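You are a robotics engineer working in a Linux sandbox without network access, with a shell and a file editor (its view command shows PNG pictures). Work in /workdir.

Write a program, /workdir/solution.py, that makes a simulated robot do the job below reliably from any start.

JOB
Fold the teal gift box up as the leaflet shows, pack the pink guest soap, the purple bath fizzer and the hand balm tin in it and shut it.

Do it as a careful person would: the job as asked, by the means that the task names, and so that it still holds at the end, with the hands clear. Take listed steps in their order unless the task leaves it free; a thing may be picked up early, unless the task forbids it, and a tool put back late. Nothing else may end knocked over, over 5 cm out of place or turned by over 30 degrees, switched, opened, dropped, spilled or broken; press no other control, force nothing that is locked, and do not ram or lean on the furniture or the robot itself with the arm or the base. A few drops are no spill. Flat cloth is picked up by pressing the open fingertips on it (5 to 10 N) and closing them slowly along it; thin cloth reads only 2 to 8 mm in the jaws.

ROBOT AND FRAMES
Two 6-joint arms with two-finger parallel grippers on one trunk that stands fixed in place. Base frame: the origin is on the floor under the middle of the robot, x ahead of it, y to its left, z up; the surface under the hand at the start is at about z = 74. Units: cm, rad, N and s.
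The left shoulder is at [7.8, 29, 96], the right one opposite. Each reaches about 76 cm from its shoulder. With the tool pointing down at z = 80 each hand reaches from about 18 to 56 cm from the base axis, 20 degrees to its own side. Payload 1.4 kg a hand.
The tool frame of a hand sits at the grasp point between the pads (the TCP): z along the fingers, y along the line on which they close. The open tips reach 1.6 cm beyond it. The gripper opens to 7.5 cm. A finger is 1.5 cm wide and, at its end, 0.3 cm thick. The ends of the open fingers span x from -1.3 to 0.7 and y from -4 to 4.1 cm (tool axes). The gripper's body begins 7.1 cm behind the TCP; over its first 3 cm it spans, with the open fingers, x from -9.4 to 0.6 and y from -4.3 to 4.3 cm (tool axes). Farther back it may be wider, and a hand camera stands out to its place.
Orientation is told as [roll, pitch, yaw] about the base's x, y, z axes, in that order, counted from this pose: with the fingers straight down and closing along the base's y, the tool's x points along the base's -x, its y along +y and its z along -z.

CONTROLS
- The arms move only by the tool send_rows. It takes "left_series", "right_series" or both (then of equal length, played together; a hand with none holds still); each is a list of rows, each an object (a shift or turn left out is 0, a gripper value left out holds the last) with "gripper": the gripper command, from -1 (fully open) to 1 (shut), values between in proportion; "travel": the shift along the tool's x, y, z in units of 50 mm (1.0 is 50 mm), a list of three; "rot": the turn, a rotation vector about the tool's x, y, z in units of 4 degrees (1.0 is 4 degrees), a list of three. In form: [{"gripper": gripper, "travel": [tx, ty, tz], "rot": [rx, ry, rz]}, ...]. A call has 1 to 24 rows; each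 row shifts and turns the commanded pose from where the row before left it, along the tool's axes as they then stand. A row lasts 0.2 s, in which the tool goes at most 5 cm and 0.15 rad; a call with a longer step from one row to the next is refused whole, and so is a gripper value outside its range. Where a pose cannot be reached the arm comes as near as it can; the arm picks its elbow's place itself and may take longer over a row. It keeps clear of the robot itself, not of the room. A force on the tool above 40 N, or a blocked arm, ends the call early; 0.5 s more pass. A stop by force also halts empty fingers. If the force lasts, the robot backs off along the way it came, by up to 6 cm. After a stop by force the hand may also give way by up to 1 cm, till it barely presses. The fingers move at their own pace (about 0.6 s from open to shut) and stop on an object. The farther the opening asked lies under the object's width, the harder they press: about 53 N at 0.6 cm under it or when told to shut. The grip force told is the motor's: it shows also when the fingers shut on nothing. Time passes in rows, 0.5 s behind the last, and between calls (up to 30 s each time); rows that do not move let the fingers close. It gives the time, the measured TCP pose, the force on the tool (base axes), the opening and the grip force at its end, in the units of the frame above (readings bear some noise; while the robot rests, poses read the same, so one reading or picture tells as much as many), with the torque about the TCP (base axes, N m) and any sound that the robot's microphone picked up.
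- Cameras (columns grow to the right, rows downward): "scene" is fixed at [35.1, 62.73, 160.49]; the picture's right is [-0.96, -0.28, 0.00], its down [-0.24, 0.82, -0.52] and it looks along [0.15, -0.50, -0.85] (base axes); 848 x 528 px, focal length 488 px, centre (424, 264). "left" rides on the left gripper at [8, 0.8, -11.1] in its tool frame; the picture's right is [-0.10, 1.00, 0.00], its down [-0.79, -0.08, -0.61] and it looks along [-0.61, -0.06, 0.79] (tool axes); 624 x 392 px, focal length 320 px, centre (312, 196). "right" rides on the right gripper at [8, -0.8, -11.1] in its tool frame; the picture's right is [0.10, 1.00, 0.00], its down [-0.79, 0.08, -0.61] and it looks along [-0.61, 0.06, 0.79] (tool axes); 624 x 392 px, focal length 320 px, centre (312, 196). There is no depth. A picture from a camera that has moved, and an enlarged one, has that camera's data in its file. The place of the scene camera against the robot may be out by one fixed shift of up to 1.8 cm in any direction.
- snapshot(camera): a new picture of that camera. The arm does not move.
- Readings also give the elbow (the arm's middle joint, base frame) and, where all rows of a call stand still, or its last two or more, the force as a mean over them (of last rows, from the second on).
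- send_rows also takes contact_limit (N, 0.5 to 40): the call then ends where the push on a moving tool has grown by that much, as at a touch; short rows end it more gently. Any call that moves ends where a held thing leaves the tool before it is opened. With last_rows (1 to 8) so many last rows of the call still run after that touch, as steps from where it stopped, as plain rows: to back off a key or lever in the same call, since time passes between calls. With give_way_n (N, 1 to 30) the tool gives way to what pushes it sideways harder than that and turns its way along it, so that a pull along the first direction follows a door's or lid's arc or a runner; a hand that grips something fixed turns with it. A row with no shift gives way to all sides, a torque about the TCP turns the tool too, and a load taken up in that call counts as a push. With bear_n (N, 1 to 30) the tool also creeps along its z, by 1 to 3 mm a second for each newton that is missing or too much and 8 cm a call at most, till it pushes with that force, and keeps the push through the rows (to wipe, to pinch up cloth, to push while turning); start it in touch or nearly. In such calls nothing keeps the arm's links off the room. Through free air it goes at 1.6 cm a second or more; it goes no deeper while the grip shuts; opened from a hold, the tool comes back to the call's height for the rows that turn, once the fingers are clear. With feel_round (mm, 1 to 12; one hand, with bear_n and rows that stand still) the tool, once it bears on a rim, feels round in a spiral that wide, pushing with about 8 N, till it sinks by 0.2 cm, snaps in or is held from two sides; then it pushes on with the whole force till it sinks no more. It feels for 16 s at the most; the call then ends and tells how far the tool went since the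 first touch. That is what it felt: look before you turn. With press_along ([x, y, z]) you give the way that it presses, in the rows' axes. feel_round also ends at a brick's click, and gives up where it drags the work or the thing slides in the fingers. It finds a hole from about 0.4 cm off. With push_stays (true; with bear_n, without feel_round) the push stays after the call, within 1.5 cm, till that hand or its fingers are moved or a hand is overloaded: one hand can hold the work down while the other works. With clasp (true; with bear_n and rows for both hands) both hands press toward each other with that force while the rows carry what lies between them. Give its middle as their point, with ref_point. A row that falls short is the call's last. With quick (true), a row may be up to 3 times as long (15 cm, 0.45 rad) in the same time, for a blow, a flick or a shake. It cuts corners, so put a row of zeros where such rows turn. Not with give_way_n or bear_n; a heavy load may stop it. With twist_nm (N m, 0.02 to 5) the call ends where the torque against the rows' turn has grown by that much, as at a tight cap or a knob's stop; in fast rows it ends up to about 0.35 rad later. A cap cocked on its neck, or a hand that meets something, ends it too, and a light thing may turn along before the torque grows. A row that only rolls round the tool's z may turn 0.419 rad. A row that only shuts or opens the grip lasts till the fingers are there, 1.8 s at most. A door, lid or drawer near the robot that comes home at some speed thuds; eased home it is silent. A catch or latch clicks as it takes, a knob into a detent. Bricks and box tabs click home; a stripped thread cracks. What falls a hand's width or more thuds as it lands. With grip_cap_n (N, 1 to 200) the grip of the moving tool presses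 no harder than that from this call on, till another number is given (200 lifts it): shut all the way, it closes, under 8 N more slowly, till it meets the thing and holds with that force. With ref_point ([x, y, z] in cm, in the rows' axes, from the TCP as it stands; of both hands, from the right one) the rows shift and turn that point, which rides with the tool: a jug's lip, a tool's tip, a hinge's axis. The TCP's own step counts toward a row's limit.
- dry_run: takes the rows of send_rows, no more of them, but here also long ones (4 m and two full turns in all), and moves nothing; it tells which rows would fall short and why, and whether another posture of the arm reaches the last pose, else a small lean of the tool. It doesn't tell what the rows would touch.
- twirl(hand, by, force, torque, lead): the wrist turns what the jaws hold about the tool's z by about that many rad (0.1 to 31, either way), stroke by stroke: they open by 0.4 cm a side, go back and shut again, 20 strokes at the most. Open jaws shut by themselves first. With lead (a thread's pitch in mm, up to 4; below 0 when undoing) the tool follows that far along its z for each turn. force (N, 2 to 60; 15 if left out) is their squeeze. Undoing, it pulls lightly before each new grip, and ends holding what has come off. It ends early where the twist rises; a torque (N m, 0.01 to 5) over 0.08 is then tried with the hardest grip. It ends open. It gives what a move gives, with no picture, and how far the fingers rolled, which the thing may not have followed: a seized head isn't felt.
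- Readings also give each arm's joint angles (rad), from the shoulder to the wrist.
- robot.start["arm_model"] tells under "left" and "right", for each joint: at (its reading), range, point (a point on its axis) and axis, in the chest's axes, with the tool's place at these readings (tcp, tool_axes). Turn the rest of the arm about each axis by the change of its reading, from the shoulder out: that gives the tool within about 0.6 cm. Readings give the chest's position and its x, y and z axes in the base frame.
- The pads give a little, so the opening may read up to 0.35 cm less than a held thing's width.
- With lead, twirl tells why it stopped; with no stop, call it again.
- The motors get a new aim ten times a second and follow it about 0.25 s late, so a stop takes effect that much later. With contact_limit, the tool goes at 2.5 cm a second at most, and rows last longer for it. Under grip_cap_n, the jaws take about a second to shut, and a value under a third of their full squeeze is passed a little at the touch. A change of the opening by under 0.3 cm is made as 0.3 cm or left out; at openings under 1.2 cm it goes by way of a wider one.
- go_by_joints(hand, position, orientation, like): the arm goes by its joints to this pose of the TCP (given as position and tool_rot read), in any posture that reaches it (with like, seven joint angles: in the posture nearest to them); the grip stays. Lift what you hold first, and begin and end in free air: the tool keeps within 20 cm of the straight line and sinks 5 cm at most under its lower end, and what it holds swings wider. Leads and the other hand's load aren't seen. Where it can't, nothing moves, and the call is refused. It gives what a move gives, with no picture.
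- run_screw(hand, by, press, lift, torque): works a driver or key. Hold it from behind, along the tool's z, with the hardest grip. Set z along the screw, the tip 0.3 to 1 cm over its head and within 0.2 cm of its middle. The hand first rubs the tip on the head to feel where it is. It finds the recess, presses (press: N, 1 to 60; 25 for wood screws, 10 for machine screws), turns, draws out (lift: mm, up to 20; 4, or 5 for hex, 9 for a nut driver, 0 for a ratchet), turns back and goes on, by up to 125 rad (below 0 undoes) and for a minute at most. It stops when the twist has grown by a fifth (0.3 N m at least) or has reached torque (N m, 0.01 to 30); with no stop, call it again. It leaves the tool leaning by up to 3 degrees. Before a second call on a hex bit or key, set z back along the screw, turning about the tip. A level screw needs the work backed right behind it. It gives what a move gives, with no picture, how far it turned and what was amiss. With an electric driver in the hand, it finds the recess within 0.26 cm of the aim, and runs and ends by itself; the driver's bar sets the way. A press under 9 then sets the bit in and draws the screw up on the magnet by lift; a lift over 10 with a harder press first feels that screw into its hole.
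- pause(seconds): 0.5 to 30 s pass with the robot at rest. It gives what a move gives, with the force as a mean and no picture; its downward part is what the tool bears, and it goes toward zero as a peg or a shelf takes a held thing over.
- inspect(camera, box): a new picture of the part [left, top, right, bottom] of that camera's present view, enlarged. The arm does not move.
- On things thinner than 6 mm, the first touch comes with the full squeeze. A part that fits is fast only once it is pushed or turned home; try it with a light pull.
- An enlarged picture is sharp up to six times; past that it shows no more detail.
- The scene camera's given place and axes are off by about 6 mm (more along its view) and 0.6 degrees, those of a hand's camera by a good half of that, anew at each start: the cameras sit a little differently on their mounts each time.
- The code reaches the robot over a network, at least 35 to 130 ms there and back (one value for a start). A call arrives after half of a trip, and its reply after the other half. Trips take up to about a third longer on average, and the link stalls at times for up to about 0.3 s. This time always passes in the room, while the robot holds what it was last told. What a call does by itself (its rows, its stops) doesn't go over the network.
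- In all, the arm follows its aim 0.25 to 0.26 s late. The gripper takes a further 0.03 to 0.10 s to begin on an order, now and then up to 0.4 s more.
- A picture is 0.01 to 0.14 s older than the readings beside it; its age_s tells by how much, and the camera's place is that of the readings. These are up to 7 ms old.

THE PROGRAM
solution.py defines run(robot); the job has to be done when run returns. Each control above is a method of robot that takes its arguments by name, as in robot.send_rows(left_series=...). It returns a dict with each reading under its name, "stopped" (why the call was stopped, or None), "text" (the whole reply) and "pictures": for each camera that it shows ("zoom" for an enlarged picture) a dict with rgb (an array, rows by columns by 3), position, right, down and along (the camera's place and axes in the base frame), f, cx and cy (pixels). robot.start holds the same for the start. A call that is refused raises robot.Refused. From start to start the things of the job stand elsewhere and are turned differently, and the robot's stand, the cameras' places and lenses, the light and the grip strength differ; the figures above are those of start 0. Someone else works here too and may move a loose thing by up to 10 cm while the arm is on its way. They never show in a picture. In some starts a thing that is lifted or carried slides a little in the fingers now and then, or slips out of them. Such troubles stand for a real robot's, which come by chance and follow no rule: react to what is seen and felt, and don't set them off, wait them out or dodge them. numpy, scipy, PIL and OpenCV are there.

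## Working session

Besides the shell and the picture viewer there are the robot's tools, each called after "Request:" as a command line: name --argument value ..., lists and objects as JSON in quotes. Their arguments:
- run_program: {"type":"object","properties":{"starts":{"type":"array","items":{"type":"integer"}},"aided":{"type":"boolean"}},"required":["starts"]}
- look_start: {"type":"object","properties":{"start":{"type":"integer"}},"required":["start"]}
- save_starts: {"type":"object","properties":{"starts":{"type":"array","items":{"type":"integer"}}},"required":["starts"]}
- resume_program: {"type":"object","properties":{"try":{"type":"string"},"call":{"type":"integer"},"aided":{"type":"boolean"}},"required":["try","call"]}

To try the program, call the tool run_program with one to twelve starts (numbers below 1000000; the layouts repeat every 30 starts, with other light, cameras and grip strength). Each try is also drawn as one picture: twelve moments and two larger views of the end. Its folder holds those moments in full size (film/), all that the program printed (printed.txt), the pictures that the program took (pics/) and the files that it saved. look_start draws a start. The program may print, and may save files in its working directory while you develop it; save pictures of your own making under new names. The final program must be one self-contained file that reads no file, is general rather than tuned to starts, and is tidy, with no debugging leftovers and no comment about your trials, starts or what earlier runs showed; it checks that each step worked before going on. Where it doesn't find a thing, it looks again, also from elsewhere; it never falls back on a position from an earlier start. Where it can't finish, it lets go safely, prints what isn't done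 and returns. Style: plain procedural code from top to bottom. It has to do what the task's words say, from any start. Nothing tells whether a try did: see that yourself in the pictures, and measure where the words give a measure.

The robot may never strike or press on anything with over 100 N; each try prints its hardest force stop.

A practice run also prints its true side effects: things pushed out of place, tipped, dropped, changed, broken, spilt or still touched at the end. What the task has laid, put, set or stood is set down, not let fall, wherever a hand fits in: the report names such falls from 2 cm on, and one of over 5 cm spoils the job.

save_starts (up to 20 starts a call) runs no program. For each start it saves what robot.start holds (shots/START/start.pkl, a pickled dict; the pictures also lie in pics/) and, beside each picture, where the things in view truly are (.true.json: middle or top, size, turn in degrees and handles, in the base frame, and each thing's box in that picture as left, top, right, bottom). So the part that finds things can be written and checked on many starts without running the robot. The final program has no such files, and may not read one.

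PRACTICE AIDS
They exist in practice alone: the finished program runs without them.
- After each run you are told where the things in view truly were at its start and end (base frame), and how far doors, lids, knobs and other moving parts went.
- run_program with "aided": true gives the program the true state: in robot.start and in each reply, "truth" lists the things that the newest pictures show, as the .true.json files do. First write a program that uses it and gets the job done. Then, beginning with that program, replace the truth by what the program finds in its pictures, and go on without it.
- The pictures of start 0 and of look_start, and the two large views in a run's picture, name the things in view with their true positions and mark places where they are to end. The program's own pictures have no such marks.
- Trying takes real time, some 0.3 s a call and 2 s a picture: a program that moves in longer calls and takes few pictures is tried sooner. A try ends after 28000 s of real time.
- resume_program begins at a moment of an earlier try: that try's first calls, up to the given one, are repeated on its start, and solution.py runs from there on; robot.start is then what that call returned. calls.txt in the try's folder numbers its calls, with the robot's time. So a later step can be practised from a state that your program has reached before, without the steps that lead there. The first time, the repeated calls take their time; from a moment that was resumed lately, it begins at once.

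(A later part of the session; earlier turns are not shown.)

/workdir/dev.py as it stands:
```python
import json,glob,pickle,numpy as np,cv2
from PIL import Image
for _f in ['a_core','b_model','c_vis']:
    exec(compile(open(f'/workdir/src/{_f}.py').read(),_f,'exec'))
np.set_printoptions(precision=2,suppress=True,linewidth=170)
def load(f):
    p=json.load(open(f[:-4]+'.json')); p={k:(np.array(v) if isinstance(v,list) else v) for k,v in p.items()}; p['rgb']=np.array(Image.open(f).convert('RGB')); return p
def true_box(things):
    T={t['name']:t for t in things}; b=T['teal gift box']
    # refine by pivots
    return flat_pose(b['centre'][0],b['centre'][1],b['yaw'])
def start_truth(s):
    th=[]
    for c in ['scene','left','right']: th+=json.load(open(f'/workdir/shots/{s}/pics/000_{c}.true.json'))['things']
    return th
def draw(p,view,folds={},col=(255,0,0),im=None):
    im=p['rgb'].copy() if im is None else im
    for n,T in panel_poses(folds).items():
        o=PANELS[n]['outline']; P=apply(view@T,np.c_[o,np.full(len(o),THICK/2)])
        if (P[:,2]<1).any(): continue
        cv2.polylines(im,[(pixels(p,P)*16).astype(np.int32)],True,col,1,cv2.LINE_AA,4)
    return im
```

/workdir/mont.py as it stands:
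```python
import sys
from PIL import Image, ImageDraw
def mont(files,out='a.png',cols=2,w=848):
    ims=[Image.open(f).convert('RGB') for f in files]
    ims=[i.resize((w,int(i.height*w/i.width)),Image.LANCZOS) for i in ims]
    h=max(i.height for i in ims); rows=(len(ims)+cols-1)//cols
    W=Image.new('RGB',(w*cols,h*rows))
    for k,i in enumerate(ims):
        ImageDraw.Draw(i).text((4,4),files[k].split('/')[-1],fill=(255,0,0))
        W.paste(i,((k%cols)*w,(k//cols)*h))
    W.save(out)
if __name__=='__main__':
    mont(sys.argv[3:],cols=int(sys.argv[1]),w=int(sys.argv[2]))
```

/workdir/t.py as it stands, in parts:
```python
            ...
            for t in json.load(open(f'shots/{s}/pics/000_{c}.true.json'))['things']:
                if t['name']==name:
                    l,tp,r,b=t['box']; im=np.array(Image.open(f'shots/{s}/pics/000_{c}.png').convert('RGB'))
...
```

```bash
cd /workdir; for r in 039_start48 040_start48 042_start48 044_start48 047_start48; do echo "== $r"; sed -E 's/ +/ /g; s/\[ /[/g; s/ \]/]/g' runs/$r/log.txt | grep -v sight | cut -c1-150; done
```

```text
== 039_start48
scene [39. 13.5] 18.0 0.8627429 0.047112286
 misfits [0.91 0.85 1.19 0.71 1.55 0.91 0.76 1.39 0.95 3.5 1.26 2.03] {'left': array([223.31, 161.75, 393.91, 147.]), 'right': array([230.26, 142.25, 
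 left [-1.26 0.14 0.42 3.06 1.2 6.16] [-0.06 0.01 0.02] [0.1 0.26 0.06] 0.070591986
 right [0.43 0.2 0.31 -0. -1.63 -4.92] [-0.04 0.12 -0.42] [-0.74 -0.13 -0.1] 0.04276836
box [40.62 12.23] 17.72801255220953 off [-0.98 0.63 0.73] t 48.3
CP cal call 26 t 48.3
60 press R[-11.66 -1.08 0.33] F[0. 0. -12.2] box[0. 0.] -0 t0 
66 slide L[14.95 2.31 0.11] F[-3.4 0.1 -2.2] box[0. 0.] -0 t0 
67 in L[14.92 2.27 0.1] F[-4.7 0.3 -1.2] box[0. 0.] -0 t0 
70 tilt L[12.02 2.18 12.09] F[-5.2 0.9 -0.1] box[-1.2 0.1] -0 t28 side-=27.4 back=7.9 front=1.2 side+=5.5
73 down L[14.81 2.35 2.13] F[-4.4 -0.2 -1.3] box[-0.1 0.] -0 t4 side-=4.5 back=0.4 side+=1.6
74 off L[16.38 2.11 2.39] F[-0.4 0. -0.] box[-0.1 0.] -0 t3 side-=3.5
75 free box[-0.1 0.] -0 t0 side-=6.6 back=-0.0 front=0.8 side+=1.2
80 press L[11.32 0.97 0.22] F[0.6 -0.3 -11.4] box[0. 0.] 0 t0 side+=-0.0
86 slide R[-14.73 -2.34 0.04] F[3.4 0.5 -3.1] box[0. 0.] 0 t0 
86 in R[-14.7 -2.38 0.1] F[4.7 0.3 -2.1] box[0. 0.] 0 t0 
90 tilt R[-10.96 -2.61 12.] F[3.3 -0.4 0.7] box[1. -0.] 0 t27 side-=18.6 back=7.6 side+=26.5 wing+=3.3
92 down R[-14.42 -2.57 2.11] F[4.7 1.1 -2.1] box[0.1 -0.] 0 t3 side-=14.6 back=0.1 side+=3.3 wing+=2.1
93 off R[-16.13 -2.55 1.97] F[0.1 -0.2 0.8] box[0.1 -0.] 0 t3 side-=10.1
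95 free box[0.1 -0.] 0 t0 side+=6.2 wing+=1.4
CP tilted call 49 t 94.9
100 press L[2.87 2.02 0.24] F[1.4 -0.7 -19.8] box[0. 0.] 0 t0 
105 slide R[-14.48 -3.28 0.05] F[3.4 0.8 -3.9] box[0. 0.] 0 t0 side-=9.8
106 in R[-14.56 -3.35 0.04] F[5.6 0.4 -2.2] box[0. 0.] 0 t0 
108 up20 R[-13.94 -3.38 1.76] F[4.9 -0.8 4.3] box[0. 0.] 0 t0 side-=29.7
109 up35 R[-13.03 -3.38 2.98] F[3.2 -0.5 4.3] box[0. 0.] 0 t0 side-=46.0
111 up80 R[-9.67 -3.15 4.85] F[3.6 0.5 -1.8] box[0. 0.] 0 t0 side-=87.9
113 arc138 at134 r4.5 R[-6.23 -3.03 3.4] F[3.1 -0.2 -3.8] box[0. 0.] 0 t0 side-=135.1 be-=-1.1 fe-=-1.2 front=0.3
114 force12 from134 R[-6.01 -2.93 3.03] F[6. -0.5 -9.2] box[0. 0.] 0 t0 side-=140.8 be-=-11.1 fe-=-11.1
115 force17 from139 R[-5.75 -2.85 2.81] F[7.3 -0.9 -14.1] box[0. 0.] 0 t0 side-=145.2 be-=-22.8 fe-=-22.8
116 force21 from143 R[-5.54 -2.8 2.5] F[7.9 -1.3 -17.6] box[0. 0.] 0 t0 side-=150.4 be-=-39.1 fe-=-39.2
117 force25 from148 R[-5.1 -2.72 1.79] F[7. -2.1 -19.8] box[0. 0.] 0 t0 side-=161.0 be-=-77.4 fe-=-77.4
118 force29 from159 R[-5.48 -2.86 1.21] F[5.1 -1.5 -26.7] box[0. 0.] 0 t0 side-=161.6 be-=-78.9 fe-=-78.9
120 arc140 at145 r4.6 R[-5.53 -3.09 2.81] F[0.2 -1.3 0.5] box[0. 0.] 0 t0 side-=146.5 be-=-40.2 fe-=-40.2
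122 arc75 at72 r4.2 R[-10.58 -3.38 4.13] F[0.2 -0.2 0.5] box[0. 0.] 0 t0 side-=90.4
131 press R[-2.26 1.16 0.41] F[-0. -0.7 -20.6] box[0. 0.] 0 t0 side-=89.0 wing-=1.4
138 slide L[14.87 3.36 0.14] F[-3.7 0.1 -2.1] box[0. 0.] 0 t0 
139 in L[14.87 3.32 0.13] F[-5.5 0.6 -0.9] box[0. 0.] 0 t0 side+=6.9
141 up20 L[14.47 3.3 1.94] F[-6.5 0.8 2.7] box[-0.1 0.] 0 t0 side+=26.3
142 up35 L[13.84 3.36 2.8] F[-5.3 0.8 2.7] box[-0.1 0.] 0 t0 side+=38.0
143 up80 L[11.28 3.37 4.61] F[-4.3 0.1 -0.6] box[-0.1 0.] 0 t0 side+=73.0
145 arc138 at136 r4.4 L[6.43 3.26 3.35] F[-3.1 0.2 -3.9] box[-0.1 0.] 0 t0 side+=136.3 be+=-3.2 fe+=-3.2
146 force12 from136 L[6.18 3.14 2.94] F[-5.6 0.2 -9.6] box[-0.1 0.] 0 t0 side+=141.6 be+=-13.4 fe+=-13.4
147 force17 from142 L[5.74 3.14 2.51] F[-6.7 0.3 -14.2] box[-0.1 0.] 0 t0 side+=146.7 be+=-26.5 fe+=-26.5
148 force21 from150 L[5.42 3.14 2.02] F[-6. 0. -19.2] box[-0.1 0.] 0 t0 side+=153.4 be+=-49.6 fe+=-49.6
149 force25 from157 L[5.12 3.2 1.4] F[-4.9 -0.1 -23.2] box[-0.1 0.] 0 t0 side+=161.4 be+=-78.9 fe+=-78.9
151 arc140 at147 r4.7 L[5.72 3.35 2.81] F[-1.4 0.4 -0.9] box[-0.1 0.] 0 t0 side+=146.2 be+=-38.9 fe+=-39.0
153 arc75 at77 r4.4 L[10.63 3.16 4.59] F[-0. 0.1 -0.2] box[-0.1 0.] 0 t0 side+=88.3 fe+=-38.7
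CP sides call 83 t 152.7
== 040_start48
 grip right 4.99 12.6
 grip right 6.49 0.0
 grip right 4.71 13.6
 grip right 6.51 0.0
 grip left 0.23 24.6
202 pinched L[-9.82 3.94 3.44] F[0.2 0.2 -0.4] box[0.1 -0.] 0 t0 
205 dragged L[-9.82 4.16 3.56] F[0.1 0.1 -0.7] box[-0.2 0.6] 1 t0 side-=88.5 front=0.0 side+=87.5
 grip left 3.04 0.0
207 left L[-9.9 4.14 7.07] F[-0.5 0.1 1.6] box[-0.2 0.6] 1 t0 
[39.82 0.63 74.] 0.7280125522095311
CP dragged call 110 t 206.7
212 press L[-0.06 17.11 0.31] F[0.6 -0.4 -9.8] box[0. 0.] -0 t0 
 ear front ear- -40.2 15.799999999999997
 grip right 0.23 25.4
222 pinched R[-10.25 -9.8 3.75] F[-1.5 0.6 -1.9] box[-0.8 -0.1] -2 t0 side-=84.2 fe-=16.0 back=-0.3 front=0.9 lid=0.4
227 to160 R[-9.04 -5.88 3.74] F[1.1 0.4 -1.8] box[-0.4 -0.1] -1 t0 side-=87.9 be-=-34.7 fe-=155.1 back=-0.0 lid=0.0
229 to90 R[-7.71 -7.97 3.79] F[1.2 0.2 -2.] box[-0.4 -0.1] -1 t0 fe-=91.3
 grip right 2.53 0.0
231 left R[-7.1 -7.78 7.21] F[0.3 -0.4 1.] box[-0.4 -0.1] -1 t0 fe-=80.8
 ear front ear+ -38.7 -38.7
 grip right 0.25 19.5
242 pinched R[11.64 -10.09 3.23] F[-0. -0.1 0.] box[-0.1 -0.1] -0 t0 lid=0.5 side+=88.9
249 to160 R[6.13 -6.62 3.4] F[2.6 3.2 -1.] box[-1.5 0.7] -8 t0 back=-1.5 front=0.6 lid=1.1 side+=80.0 be+=-36.0 fe+=130.0
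252 to90 R[5.76 -8.28 4.07] F[1. 0.2 -2.] box[-1.1 0.7] -7 t1 back=-2.0 lid=2.8 side+=78.9 fe+=83.9
 grip right 2.46 0.5
254 left R[6.89 -7.85 7.14] F[0.2 -0.2 0.5] box[-1.1 0.7] -7 t0 back=-1.7 front=0.2 lid=1.4 side+=79.6 be+=-35.5 fe+=70.0
265 press R[-0.64 -16.77 0.13] F[0.1 0.1 -11.4] box[0. 0.] -0 t0 side-=87.6 fe-=80.5
 ear back ear+ -35.5 -35.5
 grip left 0.23 57.9
274 pinched L[11.97 10.39 2.81] F[-0.2 0. 0.2] box[-0.1 0.1] -0 t1 back=0.6 front=-2.4 top=0.5 inner=1.3 lid=-0.0 side+=85.8 be+=-35.8
281 to160 L[4.75 6.56 3.24] F[3.5 -3.2 -0.] box[-2.1 -0.5] 10 t0 back=-0.0 front=0.0 top=-0.1 inner=0.1 side+=78.9 be+=128.6
284 to90 L[5.48 8.25 3.54] F[1.2 0. -0.5] box[-0.8 -0.5] 7 t1 back=-1.1 front=0.7 side+=78.5 be+=84.1
 grip left 2.46 0.0
286 left L[6.73 7.94 6.98] F[-0.2 0.4 1.2] box[-0.8 -0.5] 7 t0 back=-0.1 front=0.0 be+=69.0
 ear back ear- -34.7 5.299999999999997
 grip left 0.21 58.2
294 pinched L[-10.54 10.68 3.19] F[-1.8 -0.8 1.7] box[-0.7 0.1] 2 t0 side-=85.9 be-=5.7 fe+=69.7
300 to160 L[-8.54 3.98 3.3] F[0.2 1.5 0.1] box[-0.3 0.1] -0 t0 side-=87.7 be-=159.3 back=0.5 front=-1.8 top=0.6 inner=0.7
303 to90 L[-6.3 7.57 3.23] F[-0.6 0.5 1.3] box[-0.3 0.1] -0 t0 side-=88.0 be-=90.8 back=0.2 front=-0.7 top=0.3 inner=0.2
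 grip left 2.55 0.0
305 left L[-7.06 8. 7.12] F[0.1 -0. 1.5] box[-0.3 0.1] -0 t0 be-=82.2
CP ears call 145 t 304.6
305 look box[-0.3 0.1] -0 t0 
== 042_start48
 ear back ear+ 68.9 68.9
 grip left 0.28 17.6
312 pinched L[6.81 9.22 4.49] F[0.2 0.3 -0.3] box[0. 0.] -0 t0 back=-0.4 front=0.2 top=-0.0 side+=79.1 be+=68.4
315 to160 L[8.6 3.97 4.03] F[-0.5 0.1 -0.] box[0. 0.] -0 t1 back=1.2 front=-4.4 top=1.1 inner=2.2 side+=87.4 be+=158.8
318 to90 L[5.88 7.84 4.08] F[-0.2 -0.3 -0.5] box[0. 0.] -0 t0 back=0.1 front=-0.5 top=0.3 inner=0.1 side+=86.8 be+=89.8
 grip left 2.53 0.0
320 left L[5.41 8.13 7.38] F[-0.4 0.1 1.8] box[0. 0.] -0 t0 be+=81.9
333 press L[-0.05 17.02 0.31] F[0.8 -0.3 -9.7] box[0. 0.] -0 t0 
 ear front ear+ 69.7 69.7
 grip right 0.21 57.6
341 pinched R[6.07 -9.26 4.24] F[0. 0.3 -1.1] box[0. 0.] -0 t0 fe+=70.7
344 to160 R[8.5 -3.7 4.03] F[-0.2 0. -0.3] box[0. 0.] -0 t0 back=-1.6 front=0.4 lid=1.2 side+=87.7 fe+=160.4
347 to90 R[5.78 -7.88 4.14] F[0. 0.4 -0.6] box[0. 0.] -0 t0 back=-0.1 lid=0.1 fe+=91.0
 grip right 2.53 0.1
349 left R[5.5 -7.91 7.64] F[-0.1 0.3 0.8] box[0. 0.] -0 t0 fe+=83.5
CP ears call 163 t 349.2
356 press R[0.56 -11.47 0.13] F[-0.2 -0.4 -17.2] box[0. 0.] -0 t0 front=-0.0
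 grip left 0.23 24.5
363 pinched L[-9.69 3.58 3.37] F[-0.3 0.2 0.3] box[0. 0.] -0 t0 side-=86.4
 STOP 365.7 None ['left hand out of reach, approached as far as the arm can: row 9 (row 9: the arm would meet the other arm; short by 1.0 cm and 0.087
366 tilted L[-9.63 0.19 9.63] F[0.1 -0. -0.] box[0. -1.3] -0 t33 side-=85.9 fe-=80.1 back=-2.0 front=32.6 fe+=82.7
 STOP 366.4 None ['left hand out of reach, approached as far as the arm can: row 1 (row 1: the arm would meet the other arm; short by 1.2 cm and 0.087
366 down L[-9.63 0.19 9.65] F[0.1 0. -0.1] box[0. -1.3] -0 t33 
 grip left 3.04 0.1
369 left L[-10.39 4.78 7.35] F[0.4 -1.5 -2.7] box[-0. 0.1] -0 t1 be-=81.9 back=-1.3 front=0.8 wing-=1.1 be+=81.6
375 seen R[-2.05 -21.8 6.43] F[0.1 0.2 -1.] box[0. 0.] -0 t0 back=-0.1 front=6.9
380 press L[1.21 2.32 0.42] F[1.6 -1.7 -23.] box[0. 0.] -0 t0 
384 under R[-2.82 -19.59 -0.1] F[1.4 8.2 -8.5] box[-0. 0.1] -0 t0 top=-0.5 inner=-0.4
386 arc40 at34 r10.5 R[-2.78 -16.87 5.92] F[1. 5.8 -1.4] box[-0. 0.1] -0 t0 front=28.6 top=11.8 inner=10.9
388 arc80 at81 r9.6 R[-2.29 -9.69 9.63] F[0.3 2.1 -0.9] box[-0. 0.1] -0 t0 side-=83.2 fe-=87.2 front=76.6 top=7.9 inner=6.6 side+=85.2 fe+=87.7
392 opened R[-2.7 -8.59 9.77] F[0.6 1.2 0.7] box[-0. 0.1] -0 t0 fe-=88.7 front=85.1 top=6.0 inner=5.0 fe+=88.9
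CP front call 183 t 391.9
393 arc25 at32 r4.7 R[-2.54 -5.7 9.41] F[1. 3.7 -3.] box[-0. 0.1] -0 t0 fe-=93.4 front=90.8 top=19.6 inner=13.2 fe+=95.7
394 arc55 at59 r4.8 R[-2.54 -4.07 7.92] F[1. 2.8 -5.3] box[-0. 0.1] -0 t0 fe-=95.1 top=45.7 fe+=97.1
395 arc70 at70 r4.8 R[-2.52 -3.67 7.06] F[0.9 1.4 -6.3] box[-0. 0.1] -0 t0 side-=84.0 fe-=96.6 top=57.2 fe+=95.1
CP over call 186 t 395.4
398 alone R[-2.53 -3.68 7.07] F[0.9 1.4 -6.3] box[-0. 0.1] -0 t0 top=57.7
398 arc85 at86 r4.1 R[-2.33 -4.06 5.68] F[0.4 -0.2 -6.5] box[-0. 0.1] -0 t0 side-=87.1 fe-=90.1 front=84.7 top=81.1 side+=87.1 fe+=90.1
399 arc100 at104 r3.5 R[-2.57 -4.75 4.6] F[0.3 -1.3 -7.9] box[-0.2 -0.6] -0 t0 side-=89.9 fe-=89.3 top=92.1 inner=16.3 side+=89.9 fe+=89.3
400 arc115 at141 r2.7 R[-2.82 -6.49 3.34] F[0.1 -1.8 -7.7] box[-0.4 -1.8] 1 t0 front=86.0 top=84.3 inner=43.9
401 arc130 at180 r3.2 R[-3.29 -8.17 2.28] F[0.2 -1.6 -6.5] box[-0.9 -3.] -0 t0 fe-=89.7 front=88.4 top=96.6 inner=46.9 fe+=89.7
CP down call 191 t 401.4
403 close5 5.68 0.8 R[-3.32 -8.93 1.57] F[0.3 -0.2 -1.1] box[-0.8 -2.7] 1 t0 be-=81.5 fe-=87.5 front=53.8 top=51.5 inner=20.4 side+=89.3 be+=81.3 fe+=
404 close3.5 3.91 0.4 R[-3.14 -9.51 1.37] F[0.4 1. -3.3] box[-0.7 -1.3] 1 t0 fe-=87.2 front=49.9 top=53.9 inner=21.4 side+=88.9 fe+=86.3
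405 close2 2.44 13.0 R[-2.89 -9.17 1.56] F[0.9 1.3 -3.5] box[-0.3 0.4] -0 t0 front=49.1 top=51.3 inner=21.1 side+=88.5 fe+=85.8
407 close1.2 1.98 16.3 R[-2.73 -9.13 2.07] F[1.2 1.5 -5.2] box[-0.2 0.8] -0 t0 front=52.7 top=44.1 inner=18.9 side+=88.1
 grip right 1.61 23.5
408 shut R[-2.78 -9.06 2.38] F[1.7 1.8 -7.2] box[-0.2 0.8] -0 t0 side-=89.6 front=56.7 top=37.8 inner=16.9 fe+=86.3
CP shut call 197 t 407.5
 grip right 2.0 2.1
408 open R[-2.79 -9.11 2.11] F[1.5 1.7 -5.5] box[-0.4 1.1] 1 t0 fe-=86.9 front=50.1 top=42.2 inner=17.3 be+=81.0 fe+=85.5
== 044_start48
401 alone R[-2.51 -3.78 7.07] F[0.9 1.4 -6.3] box[0. 0.] -0 t0 top=58.5 inner=12.2 fe+=95.5 wing+=1.1
404 b(20, 9) w4.8 4.83 0.1 R[-2.52 -4.47 3.88] F[0.1 0.5 -8.3] box[0. -0.2] -0 t0 side-=90.3 fe-=92.1 top=98.2 inner=15.9 side+=90.4 fe+=92.4
405 b(65, 9) w2.8 2.78 1.6 R[-2.83 -6.03 1.28] F[0.1 0.5 -7.7] box[-0.1 -0.3] -0 t0 fe-=91.1 front=90.5 top=97.9 inner=57.6 fe+=91.3
407 b(72, 0) w2.3 2.44 8.7 R[-2.77 -6.13 1.45] F[0.5 0.5 -0.5] box[-0.1 -0.] -0 t0 fe-=89.6 back=0.2 front=89.7 top=96.6 inner=62.1 fe+=89.6
CP down call 191 t 406.9
408 shut 0.85 52.2 R[-2.95 -7.54 1.66] F[0.2 -0.1 -0.9] box[-0.2 0.4] -1 t0 be-=81.6 back=-0.1 top=71.7 inner=108.5 be+=81.3
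CP shut call 192 t 408.1
time_s: 408.1
left_position: [29.66, 35.57, 96.22]
left_tool_rot: [0.03, -0.052, -0.485]
left_force: [0.3, -0.1, -0.4]
left_mean force: [-0.1, -0.53, -0.98]
left_ft_torque: [-0.02, -0.03, -0.03]
left_grip_width: 0.0
left_gripper_force: 23.7
left_joint angles: [-0.131, -0.03, 0.0, 1.918, 1.194, 1.564, -0.616]
left_elbow: [7.2, 30.21, 122.39]
right_position: [35.03, -6.57, 77.57]
right_tool_rot: [0.012, -0.269, -0.107]
right_force: [0.3, 1.4, -0.4]
right_mean force: [3.43, 3.52, -1.03]
right_ft_torque: [0.0, 0.07, 0.01]
right_grip_width: 0.85
right_gripper_force: 52.2
right_joint angles: [0.679,
 grip right 2.05 0.0
409 open R[-2.96 -7.48 1.72] F[0.3 -0. -1.1] box[-0.1 0.3] -0 t0 top=69.8
410 gone R[-5.46 -7.44 11.34] F[0.2 -0. 0.3] box[-0.1 0.3] -0 t0 
CP tray call 196 t 410.5
== 047_start48
413 around R[-0.94 -7.63 2.26] F[0.2 0.4 -2.1] box[0. 0.] -0 t0 
 tab v -7.36 z 0.29 89.8 69.8 108.6 3.54 0.2 []
 grip right 0.92 12.3
416 cap R[-1.04 -7.63 2.03] F[0.2 0.2 -1.] box[-0. 0.4] -0 t0 front=90.0 inner=110.2
 tab v -7.52 z 0.28 90.0 69.9 110.2 0.92 12.3 []
417 f8 R[-1.02 -7.67 2.03] F[0.8 0.6 -11.6] box[-0. 0.4] -0 t0 top=73.4 inner=106.7
 tab v -7.51 z 0.25 89.9 73.4 106.7 0.92 12.8 []
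 SOUND heard: click, click
418 f14 R[-1.02 -7.61 1.94] F[0.9 0.5 -17.2] box[-0. 0.4] -0 t0 front=89.7 top=80.3 inner=100.1
 tab v -7.52 z 0.17 89.7 80.3 100.1 0.92 13.0 ['heard: click, click']
420 f20 R[-1.02 -7.51 1.73] F[0.5 0.2 -21.8] box[-0. 0.4] -0 t0 
 tab v -7.52 z 0.17 89.7 80.3 100.1 0.92 13.5 []
421 f26 R[-1.26 -7.63 0.3] F[-0.8 -1. -20.2] box[-0.1 0.4] -0 t0 top=82.1 inner=98.4
 tab v -7.52 z 0.15 89.8 82.1 98.4 0.92 12.6 []
 grip right 2.99 0.0
422 open R[-1.39 -8.36 0.17] F[-0.9 -0.5 -20.1] box[-0.1 0.3] -0 t0 top=81.7 inner=97.5
 tab v -7.40 z 0.16 89.5 81.7 97.5 2.99 0.0 []
424 gone R[-3.94 -7.99 9.8] F[0.3 0. 0.5] box[-0.1 0.3] -1 t0 
CP tray call 205 t 424.0
```

```bash
cd /workdir; sed -i "s/if t\['name'\]==name:/if t['name']==name and 'box' in t:/" t.py; python3 t.py 2>&1 | tail -20 | cut -c1-900; ls runs/057_start48 runs/057_start48/pics runs/055_start48 runs/054_start48; ls runs/*/pics -d
```

```text
0 right [-0.18 -0.47] [182. 152. 113.] finger [0.13 0.4 ] 78.0
0 left [-0.12 -0.37] [178. 158. 123.] finger [0.11 0.33] 48.0
1 right [-0.14 -0.42] [178. 155. 117.] finger [0.13 0.38] 70.0
2 right [-0.11 -0.38] [199. 178. 136.] finger [0.11 0.34] 92.0
2 left [-0.17 -0.46] [194. 164. 122.] finger [0.11 0.33] 204.0
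3 right [-0.09 -0.35] [184. 169. 130.] finger [0.11 0.36] 88.0
4 right [-0.13 -0.36] [142. 126. 100.] finger [0.14 0.41] 65.0
4 left [-0.11 -0.35] [187. 167. 131.] finger [0.14 0.4 ] 79.0
5 right [-0.17 -0.49] [182. 153. 111.] finger [0.12 0.39] 76.0
5 left [-0.14 -0.42] [203. 177. 134.] finger [0.12 0.35] 73.0
6 right [-0.1  -0.34] [211. 192. 150.] finger [0.11 0.36] 97.0
7 right [-0.16 -0.45] [207. 175. 132.] finger [0.1 0.3] 63.0
0 [ 30.  15. 101.] [ 30. -14.  98.]; 1 [ 30.  16. 102.] [ 36. -48.  95.]; 2 [36. 16. 95.] [ 36. -16.  95.]; 3 [31. 12. 95.] [ 35. -18.  95.]; 4 [31. 11. 95.] [ 29. -16. 101.]; 5 [35. 19. 95.] [ 35. -17.  95.]; 6 [33.  8. 95.] [ 31. -24. 100.]; 7 [30. 25. 99.] [ 30. -40.  97.]; 8 [ 32.  23. 101.] [ 36. -48.  95.]; 9 [31. 13. 95.] [ 29. -16.  97.]; 10 [ 30.  15. 101.] [ 31. -10.  98.]; 11 [32. 11. 97.] [ 34. -21.  98.]; 12 [27.  3. 95.] [ 31. -25.  95.]; 13 [ 28.  28. 102.] [ 30. -39.  95.]; 14 [36. 17. 95.] [ 27. -45. 101.]; 15 [32. 24. 99.] [ 30. -41. 100.]; 16 [29. 16. 98.] [ 34. -51.  95.]; 17 [27.  6. 98.] [ 33. -22. 100.]; 18 [ 27.   6. 101.] [ 25. -48. 100.]; 19 [27.  3. 95.] [ 30. -26.  95.]; 
runs/054_start48:
calls.txt
cp_back.pkl
cp_flap.pkl
cp_stood.pkl
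film
film.png
log.txt
pics
printed.txt
solution.py

runs/055_start48:
calls.txt
cp_ajar.pkl
cp_half.pkl
cp_packed.pkl
film
film.png
log.txt
pics
printed.txt
solution.py

runs/057_start48:
calls.txt
cp_tucked.pkl
film
film.png
log.txt
pics
printed.txt
solution.py

runs/057_start48/pics:
405_scene.json
405_scene.png
416_right.json
416_right.png
424_right.json
424_right.png
425_scene.json
425_scene.png
runs/028_start18/pics
runs/042_start48/pics
runs/043_start48/pics
runs/044_start48/pics
runs/045_start48/pics
runs/046_start48/pics
runs/047_start48/pics
runs/048_start48/pics
runs/049_start0/pics
runs/050_start0/pics
runs/051_start48/pics
runs/052_start48/pics
runs/053_start48/pics
runs/054_start48/pics
runs/055_start48/pics
runs/056_start48/pics
runs/057_start48/pics
```

View /workdir/a.png

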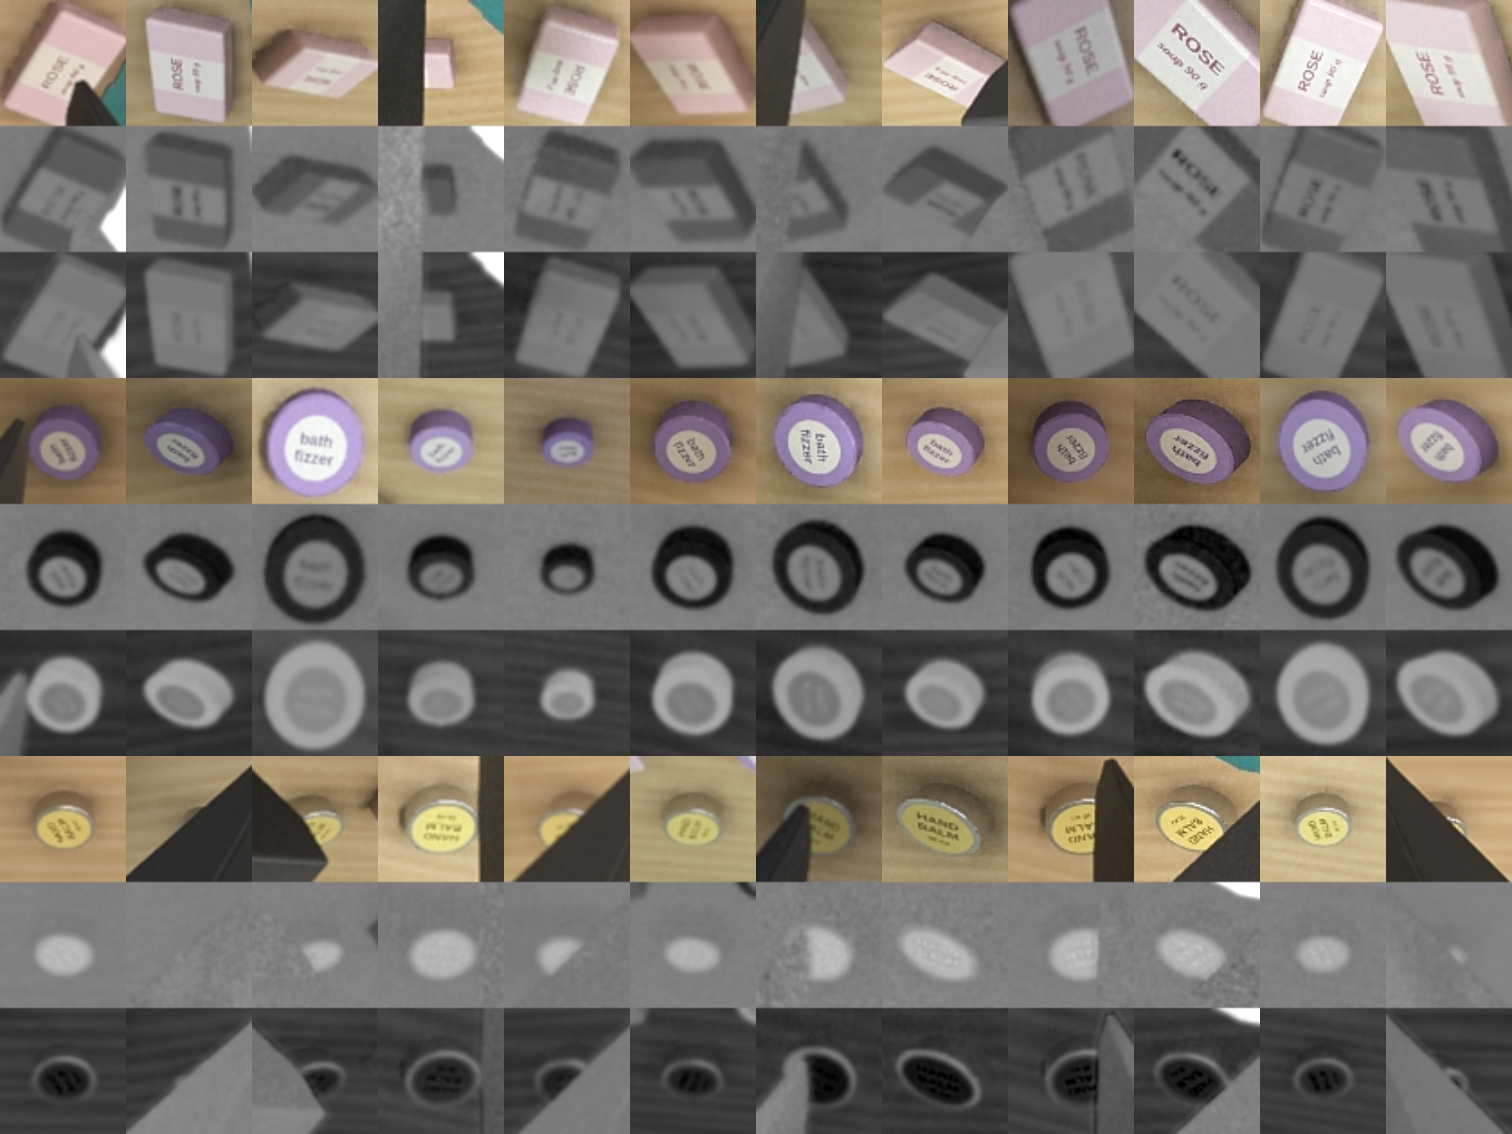

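```bash
cd /workdir; for r in 052_start48 053_start48 054_start48 055_start48 057_start48; do echo "== $r"; sed -E 's/ +/ /g; s/\[ /[/g; s/ \]/]/g' runs/$r/log.txt | grep -v -E "sight|grip" | cut -c1-135; done; python3 mont.py 2 800 runs/054_start48/pics/*scene.png runs/055_start48/pics/*right.png; cp a.png b.png; ls runs/054_start48/pics runs/055_start48/pics
```

```text
== 052_start48
436 dragged R[-9.76 3.07 3.58] F[0.2 -0.1 -0.3] box[-0.7 0.1] -1 t0 
442 press L[-0.79 31.46 0.33] F[1.5 -2.1 -16.5] box[0. 0.] 1 t0 
444 tilted R[-9.42 9.8 18.48] F[-0.5 0.3 0.4] box[-0.1 5.7] -0 t36 side-=88.8 back=-2.4 lid=2.5 flap=36.1
454 press L[10.83 24.75 0.2] F[0.9 -1.4 -14.8] box[-0.2 0.] -0 t1 back=-0.8 lid=1.3 wing+=0.2 flap=9.1
 MISS right 1.2 [0.45 0.81 1.17 1.49 0.88 -1.11]
456 tilted R[-4.44 2.74 13.83] F[0.6 0.4 2.4] box[1.2 0.] -1 t33 back=-2.2 wing+=32.9
 MISS right 1.2 [0.45 0.81 1.17 1.49 0.88 -1.11]
467 press L[-11.94 24.21 0.65] F[5.2 -5. -28.6] box[-0.4 0.1] -0 t0 side-=89.8 back=-0.1 wing-=-0.0 lid=0.0 wing+=7.7
477 tilted R[4.13 2.68 14.41] F[0.2 0.5 0.3] box[-2. -0.1] -1 t36 back=-1.9 wing-=35.2 lid=0.4 side+=91.4 be+=81.0
486 free box[-0.2 -0.1] -1 t0 back=0.0 wing-=8.3 lid=-0.0
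CP tilted call 235 t 485.8
493 press R[-1.19 19.09 0.32] F[0.4 0.2 -22.3] box[0. 0.] 0 t0 
500 slide L[-13.71 26.05 0.31] F[5.3 -6.5 -11.1] box[0. 0.] 0 t0 wing-=5.6
501 in L[-13.68 26.19 0.8] F[8.3 -6.4 -10.7] box[0. 0.] 0 t0 wing-=12.2
502 up20 L[-12.32 26.24 3.1] F[8.6 -6.3 -6.7] box[0. 0.] 0 t0 wing-=47.2
503 up35 L[-10.85 26.08 4.25] F[4.8 -3.8 -2.] box[0. 0.] 0 t0 wing-=70.2
505 up80 L[-6.49 25.86 6.31] F[4.9 -5.8 -8.2] box[0. 0.] 0 t0 wing-=33.2
== 053_start48
492 press L[2.77 28.05 0.26] F[1.6 -1.3 -19.5] box[0. 0.] 0 t0 
499 slide R[-13.27 23.31 0.21] F[3.6 1.5 -4.2] box[0. 0.] 0 t0 
500 in R[-13.3 23.26 0.2] F[6.2 1. -2.3] box[0. 0.] 0 t0 
501 up20 R[-12.8 23.18 1.71] F[6.8 1.3 1.9] box[0. 0.] 0 t0 wing-=29.5
503 up35 R[-12.39 23.21 2.34] F[4.8 0.1 3.4] box[0. 0.] 0 t0 wing-=38.4
504 up80 R[-9.87 23.31 3.79] F[4.6 0.9 -0.7] box[0. 0.1] 0 t0 wing-=77.9
506 arc138 at139 r3.6 R[-6.2 23.41 2.71] F[3.7 0.2 -4.1] box[0. 0.1] 0 t0 wing-=139.4
507 force7 from139 R[-5.66 23.05 1.64] F[2.1 0.2 -6.] box[0. 0.1] 0 t0 wing-=158.9
508 force10 from158 R[-5.5 23.07 0.89] F[1.6 1.7 -11.9] box[0. 0.1] 0 t0 wing-=172.0
509 force14 from171 R[-5.5 23.18 0.98] F[1.7 1.5 -16.4] box[0. 0.1] 0 t0 
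510 force20 from169 R[-5.59 23.18 0.93] F[2. 1.2 -22.5] box[0. 0.1] 0 t0 
512 arc150 at159 r3.5 R[-5.58 22.96 1.57] F[0.7 -0.2 -0.6] box[0. 0.1] 0 t0 wing-=160.9
513 arc80 at78 r3.3 R[-9.59 23.3 3.51] F[0.1 0.3 0.6] box[0. 0.1] 0 t0 wing-=98.3
517 free box[0. 0.1] 0 t0 
CP wing call 254 t 517.3
525 press R[-1.39 19.21 0.31] F[0.6 -0.1 -21.5] box[-0. -0.1] 0 t0 
531 slide L[13.56 26.02 0.25] F[-4.1 -1.2 -2.6] box[-0. -0.1] 0 t0 wing+=9.2
532 in L[13.54 25.91 0.79] F[-6. -0.2 -0.9] box[-0. -0.1] 0 t0 wing+=15.2
534 up20 L[12.26 25.97 2.99] F[-5.8 -0.7 1.2] box[-0. -0.1] 0 t0 wing+=48.4
535 up35 L[11.29 25.93 3.63] F[-4.2 -0.4 1.3] box[-0. -0.1] 0 t0 wing+=62.4
536 up80 L[9.16 26.19 4.52] F[-3.2 -0.7 -0.2] box[-0. -0.1] 0 t0 wing+=78.6
538 arc138 at170 r7.3 L[1.97 27.16 2.15] F[0.2 -0.8 -0.5] box[-0. -0.1] 0 t0 wing+=58.2
539 force7 from170 L[3.72 27.26 0.31] F[1.2 -1.8 -3.7] box[-0. -0.1] 0 t0 
540 force10 from186 L[3.78 27.36 0.33] F[1. -2. -7.4] box[-0. -0.1] 0 t0 
541 force14 from186 L[3.77 27.35 0.31] F[0.5 -1.7 -11.2] box[-0. -0.1] 0 t0 
542 force20 from186 L[3.71 27.29 0.26] F[0.2 -1.4 -17.2] box[-0. -0.1] 0 t0 
544 arc150 at168 r5.2 L[4.04 26.86 2.01] F[-0.1 -0.9 0.4] box[-0. -0.1] 0 t0 
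545 arc80 at83 r4.0 L[9.63 26.15 4.92] F[0.3 -1.2 -0.5] box[-0. -0.1] 0 t0 
CP wings call 270 t 545.3
552 slide L[1.9 33.01 0.23] F[0.8 -4.5 -3.6] box[-0. -0.1] 0 t0 
553 in L[1.97 32.95 0.75] F[0.3 -7.2 -3.5] box[-0. -0.1] 0 t0 flap=16.0
555 up20 L[2.08 30.82 3.54] F[0. -5.7 -0.6] box[-0. -0.1] 0 t0 flap=61.2
556 up35 L[1.77 30.32 4.2] F[0.2 -3.9 0.7] box[-0. -0.1] 0 t0 flap=70.4
558 up80 L[1.85 27.15 5.77] F[0.7 -2.4 -2.2] box[-0. -0.1] 0 t0 flap=32.9
== 054_start48
 resync left [-0.18 -0.3 -0.58] [0.33 0.96 -0.17]
527 press R[-1.34 19.44 0.39] F[0.6 -0.4 -21.5] box[-0. -0.1] 0 t0 
533 slide L[13.64 25.03 0.17] F[-3.4 -0.5 -3.2] box[-0. -0.1] 0 t0 
534 in L[13.61 24.97 0.27] F[-5.3 -0. -1.2] box[-0. -0.1] 0 t0 wing+=9.3
536 up20 L[13.04 24.97 1.96] F[-6.5 0.1 1.7] box[-0. -0.1] 0 t0 wing+=33.1
537 up35 L[12.54 25. 2.67] F[-5. 0.2 1.3] box[-0. -0.1] 0 t0 wing+=43.3
539 up80 L[10.23 24.96 3.71] F[-4. 0.3 0.4] box[-0. -0.1] 0 t0 wing+=62.1
540 arc138 at156 r3.9 L[5.64 25.09 1.97] F[-3.1 1. -1.8] box[-0. -0.1] 0 t0 wing+=154.8
542 arc176 at175 r4.2 L[4.98 25.37 0.79] F[1.2 -1.4 -9.2] box[-0. -0.1] 0 t0 wing+=172.0
543 arc150 at162 r4.3 L[5.11 25.33 1.71] F[-0.5 -0.1 -1.5] box[-0. -0.1] 0 t0 wing+=161.1
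544 arc80 at75 r3.9 L[10.25 24.74 4.21] F[-0.2 -0.1 -0.2] box[-0. -0.1] 0 t0 wing+=91.9
551 slide L[2.98 33.07 0.09] F[0.6 -4.3 -4.5] box[-0. -0.1] 0 t0 flap=8.4
552 in L[3.04 33.06 0.17] F[0.1 -6.7 -1.8] box[-0. -0.1] 0 t0 flap=9.5
554 up20 L[3.11 32.1 2.36] F[0.1 -7.3 0.1] box[-0. -0.1] 0 t0 flap=40.5
555 up35 L[3.13 31.19 3.16] F[-0.3 -4.7 1.8] box[-0. -0.1] 0 t0 flap=55.6
557 up80 L[3.09 28.56 4.18] F[0.2 -3.9 -1.1] box[-0. -0.1] 0 t0 flap=86.7
558 arc125 at132 r4.3 L[3.17 25.7 3.5] F[-0.4 -3.4 -2.6] box[-0. -0.1] 0 t0 flap=132.4
560 arc55 at59 r3.7 L[3.23 30.51 3.51] F[0.2 -0.2 -1.] box[-0. -0.1] 0 t0 flap=67.3
560 free box[-0. -0.1] 0 t0 
CP flap call 281 t 566.2
573 press L[-0.09 16.08 0.44] F[1.2 -1.1 -20.7] box[0. 0.] 0 t0 
577 touch R[0.1 -8.61 4.1] F[0.2 6.5 -2.6] box[0. 0.] 0 t0 
578 up30 R[0.11 -4.78 11.46] F[0.1 5.8 -2.] box[-0.1 0.9] 0 t27 side-=89.0 be-=81.9 back=24.5 lid=2.9 side+=89.1 be+=82.2
580 up60 R[0.04 3.3 16.31] F[0. 2.1 -3.] box[-0. 4.] 0 t60 be-=87.2 back=59.4 lid=0.2 be+=87.2
582 up92 R[-0.02 12.37 16.53] F[-0.2 -0.4 -3.7] box[-0. 8.2] 0 t90 be-=90.0 back=90.4 be+=90.0
585 off R[-0.18 -1.19 16.22] F[0.1 -1.1 2.3] box[-0.1 1.] 0 t29 be-=83.1 back=29.3 be+=83.1
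592 free box[-0.1 1.] 0 t29 lid=-0.3
CP stood call 293 t 592.3
604 down box[-0.2 0.1] -1 t0 back=29.0
CP back call 300 t 604.3
== 055_start48
620 packed [0.31 3.59 1.5] box[0. 0.] -0 t0 
635 packed [-4.46 -2.07 1.4] box[0. 0.] -0 t0 
648 packed [5.03 -2.25 1.3] box[0. 0.] -0 t0 
CP packed call 327 t 648.5
655 press R[-0.87 -2.78 0.52] F[0.4 -0.3 -13.] box[0. 0.] -0 t0 top=85.4 inner=93.8
662 arc55 at56 r18.3 L[0.01 18.42 15.23] F[-0.3 0.2 0.7] box[0. 0.] -0 t0 be-=86.8 back=54.9 top=86.0 inner=93.2 lid=2.0 be+=86.8
663 arc70 at71 r16.9 L[-0.08 13.61 16.14] F[-0.2 -0.8 -0.2] box[0. 0.] -0 t0 be-=88.0 back=68.8 lid=3.8 be+=88.0
664 arc90 at90 r15.8 L[-0.07 8.13 15.91] F[-0.3 -0.9 -0.3] box[0. 0.] -0 t0 be-=89.3 back=86.3 lid=5.8 be+=89.3
666 arc110 at109 r10.2 L[0. 4.77 15.09] F[-0. -2.4 -0.7] box[0. 0.] -0 t2 be-=90.0 back=90.5 lid=16.4 be+=90.0
667 arc125 at123 r10.2 L[0.1 2.58 13.92] F[-0.5 -1.8 -1.5] box[0. 0.] -0 t2 lid=31.7
CP half call 336 t 667.1
668 arc135 at134 r10.1 L[0.06 1.2 12.73] F[-0.2 -1.8 -1.7] box[-0. -0.5] -0 t0 wing-=98.0 lid=41.0 flap=67.0
672 alone L[0.06 1.16 12.8] F[-0.2 -1.8 -1.7] R[-0.09 -15.61 9.41] F[-0.3 -1.2 1.3] box[-0.1 -1.8] -1 t0 lid=35.0 flap=52.7
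673 arc148 at146 r10.3 L[0.05 -0.38 11.26] F[-0.1 -1.2 -2.4] box[-0.1 -1.8] -1 t0 lid=49.6
674 arc158 at155 r10.3 L[-0.03 -1.23 9.78] F[0.1 -1. -2.4] box[-0.1 -1.8] -1 t0 lid=61.7
674 ajar L[-0.03 -1.23 9.78] F[0.1 -1. -2.4] R[-0.05 -15.6 9.42] F[-0.2 -1.1 1.2] box[-0.1 -1.8] -1 t0 
CP ajar call 345 t 673.9
== 057_start48
676 back L[0.15 7.6 11.02] F[0.1 -0.3 -0.3] R[-0.1 -8.29 3.63] F[0.2 -0.5 0.7] box[-0. 0.2] -0 t0 be-=88.3 back=72.6 top=83.5 inner=95.
678 ajar L[-0.04 3.29 8.63] F[-0.1 -1.3 -3.2] R[-0.13 -8.19 3.62] F[-0.3 0.4 1.1] box[-0. 0.3] -0 t0 be-=90.0 back=90.5 lid=60.2 be+=90
680 near L[-0.03 3.3 8.63] F[-0.1 -1.3 -3.2] R[-0.06 -9.52 9.68] F[0. -0.9 1.5] box[-0. 0.3] -0 t0 
682 tuck62,75 L[-0.03 3.12 8.76] F[0.1 -1.7 -2.8] R[-0.03 -8.14 8.94] F[0.3 2.2 -0.3] box[0. 0.] -0 t0 lid=58.0 flap=74.8
682 tuck62,95 L[-0.05 3.15 8.87] F[0.5 -2.8 -2.8] R[-0.06 -6.35 8.12] F[0.3 2.4 1.1] box[0. 0.] -0 t0 lid=56.4 flap=101.6
684 tuck63,112 L[-0.02 3.19 8.92] F[0.4 -3.9 -3.6] R[-0.08 -4.63 7.82] F[0.2 2.5 0.2] box[0. 0.] -0 t0 lid=56.1 flap=123.6
684 tuck67,110 L[-0.05 2.96 8.61] F[0.2 -3.8 -4.7] R[-0.1 -4.62 6.96] F[0.5 1.8 1.1] box[0. 0.] -0 t0 lid=60.0 flap=126.5
685 tuck72,108 L[-0.02 2.87 8.13] F[0.5 -4.4 -6.3] R[-0.1 -4.94 5.81] F[0.4 2.1 0.7] box[0. 0.] -0 t0 be-=89.6 back=89.4 lid=66.0 be+=8
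686 tuck76,106 L[-0.03 2.66 7.98] F[0.6 -4.2 -7.9] R[-0.12 -5.25 5.36] F[0.3 1.6 1.2] box[0. 0.] -0 t0 back=90.3 lid=67.0 flap=121.9
687 tuck80,104 L[-0.05 2.53 7.72] F[0.7 -4.1 -9.9] R[-0.16 -5.69 4.78] F[0.4 1.6 1.7] box[0. 0.] -0 t0 be-=90.0 lid=70.2 be+=90.0 flap=
689 off L[-0.05 2.9 5.85] F[0.1 -1.8 -6.8] R[-0.24 -11.64 8.88] F[0.1 -0.9 2.3] box[-0.1 0.2] -0 t0 side-=89.5 back=87.7 wing-=97.7 lid
CP tucked call 357 t 688.7
690 shut85,10 L[-0.04 2.95 5.72] F[0.3 -0.7 -8.1] box[-0.1 0.2] -0 t0 lid=94.7 flap=85.1
690 shut90,14 L[-0.02 2.92 5.74] F[0.5 -1. -13.3] box[-0.1 0.2] -0 t0 
691 shut90,20 L[-0.37 2.95 5.67] F[0.8 -0.9 -19.5] box[-0.1 0.2] -0 t0 
692 shut90,26 L[-0.57 2.86 5.72] F[1.2 -0.8 -25.7] box[-0.1 0.2] -0 t0 
696 free box[-0.1 0.2] -0 t0 
696 later box[-0.1 0.2] -0 t0 side+=89.7
{'side-': 89.7, 'be-': 90.0, 'fe-': 89.6, 'back': 87.8, 'front': 89.5, 'wing-': 97.6, 'top': 83.5, 'inner': 95.6, 'lid': 94.6, 'side+':
runs/054_start48/pics:
305_scene.json
305_scene.png
331_scene.json
331_scene.png
346_scene.json
346_scene.png
353_scene.json
353_scene.png

runs/055_start48/pics:
355_scene.json
355_scene.png
356_scene.json
356_scene.png
364_scene.json
364_scene.png
365_scene.json
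365_scene.png
373_scene.json
373_scene.png
374_scene.json
374_scene.png
382_scene.json
382_scene.png
395_right.json
395_right.png
396_scene.json
396_scene.png
399_right.json
399_right.png
400_scene.json
400_scene.png
```

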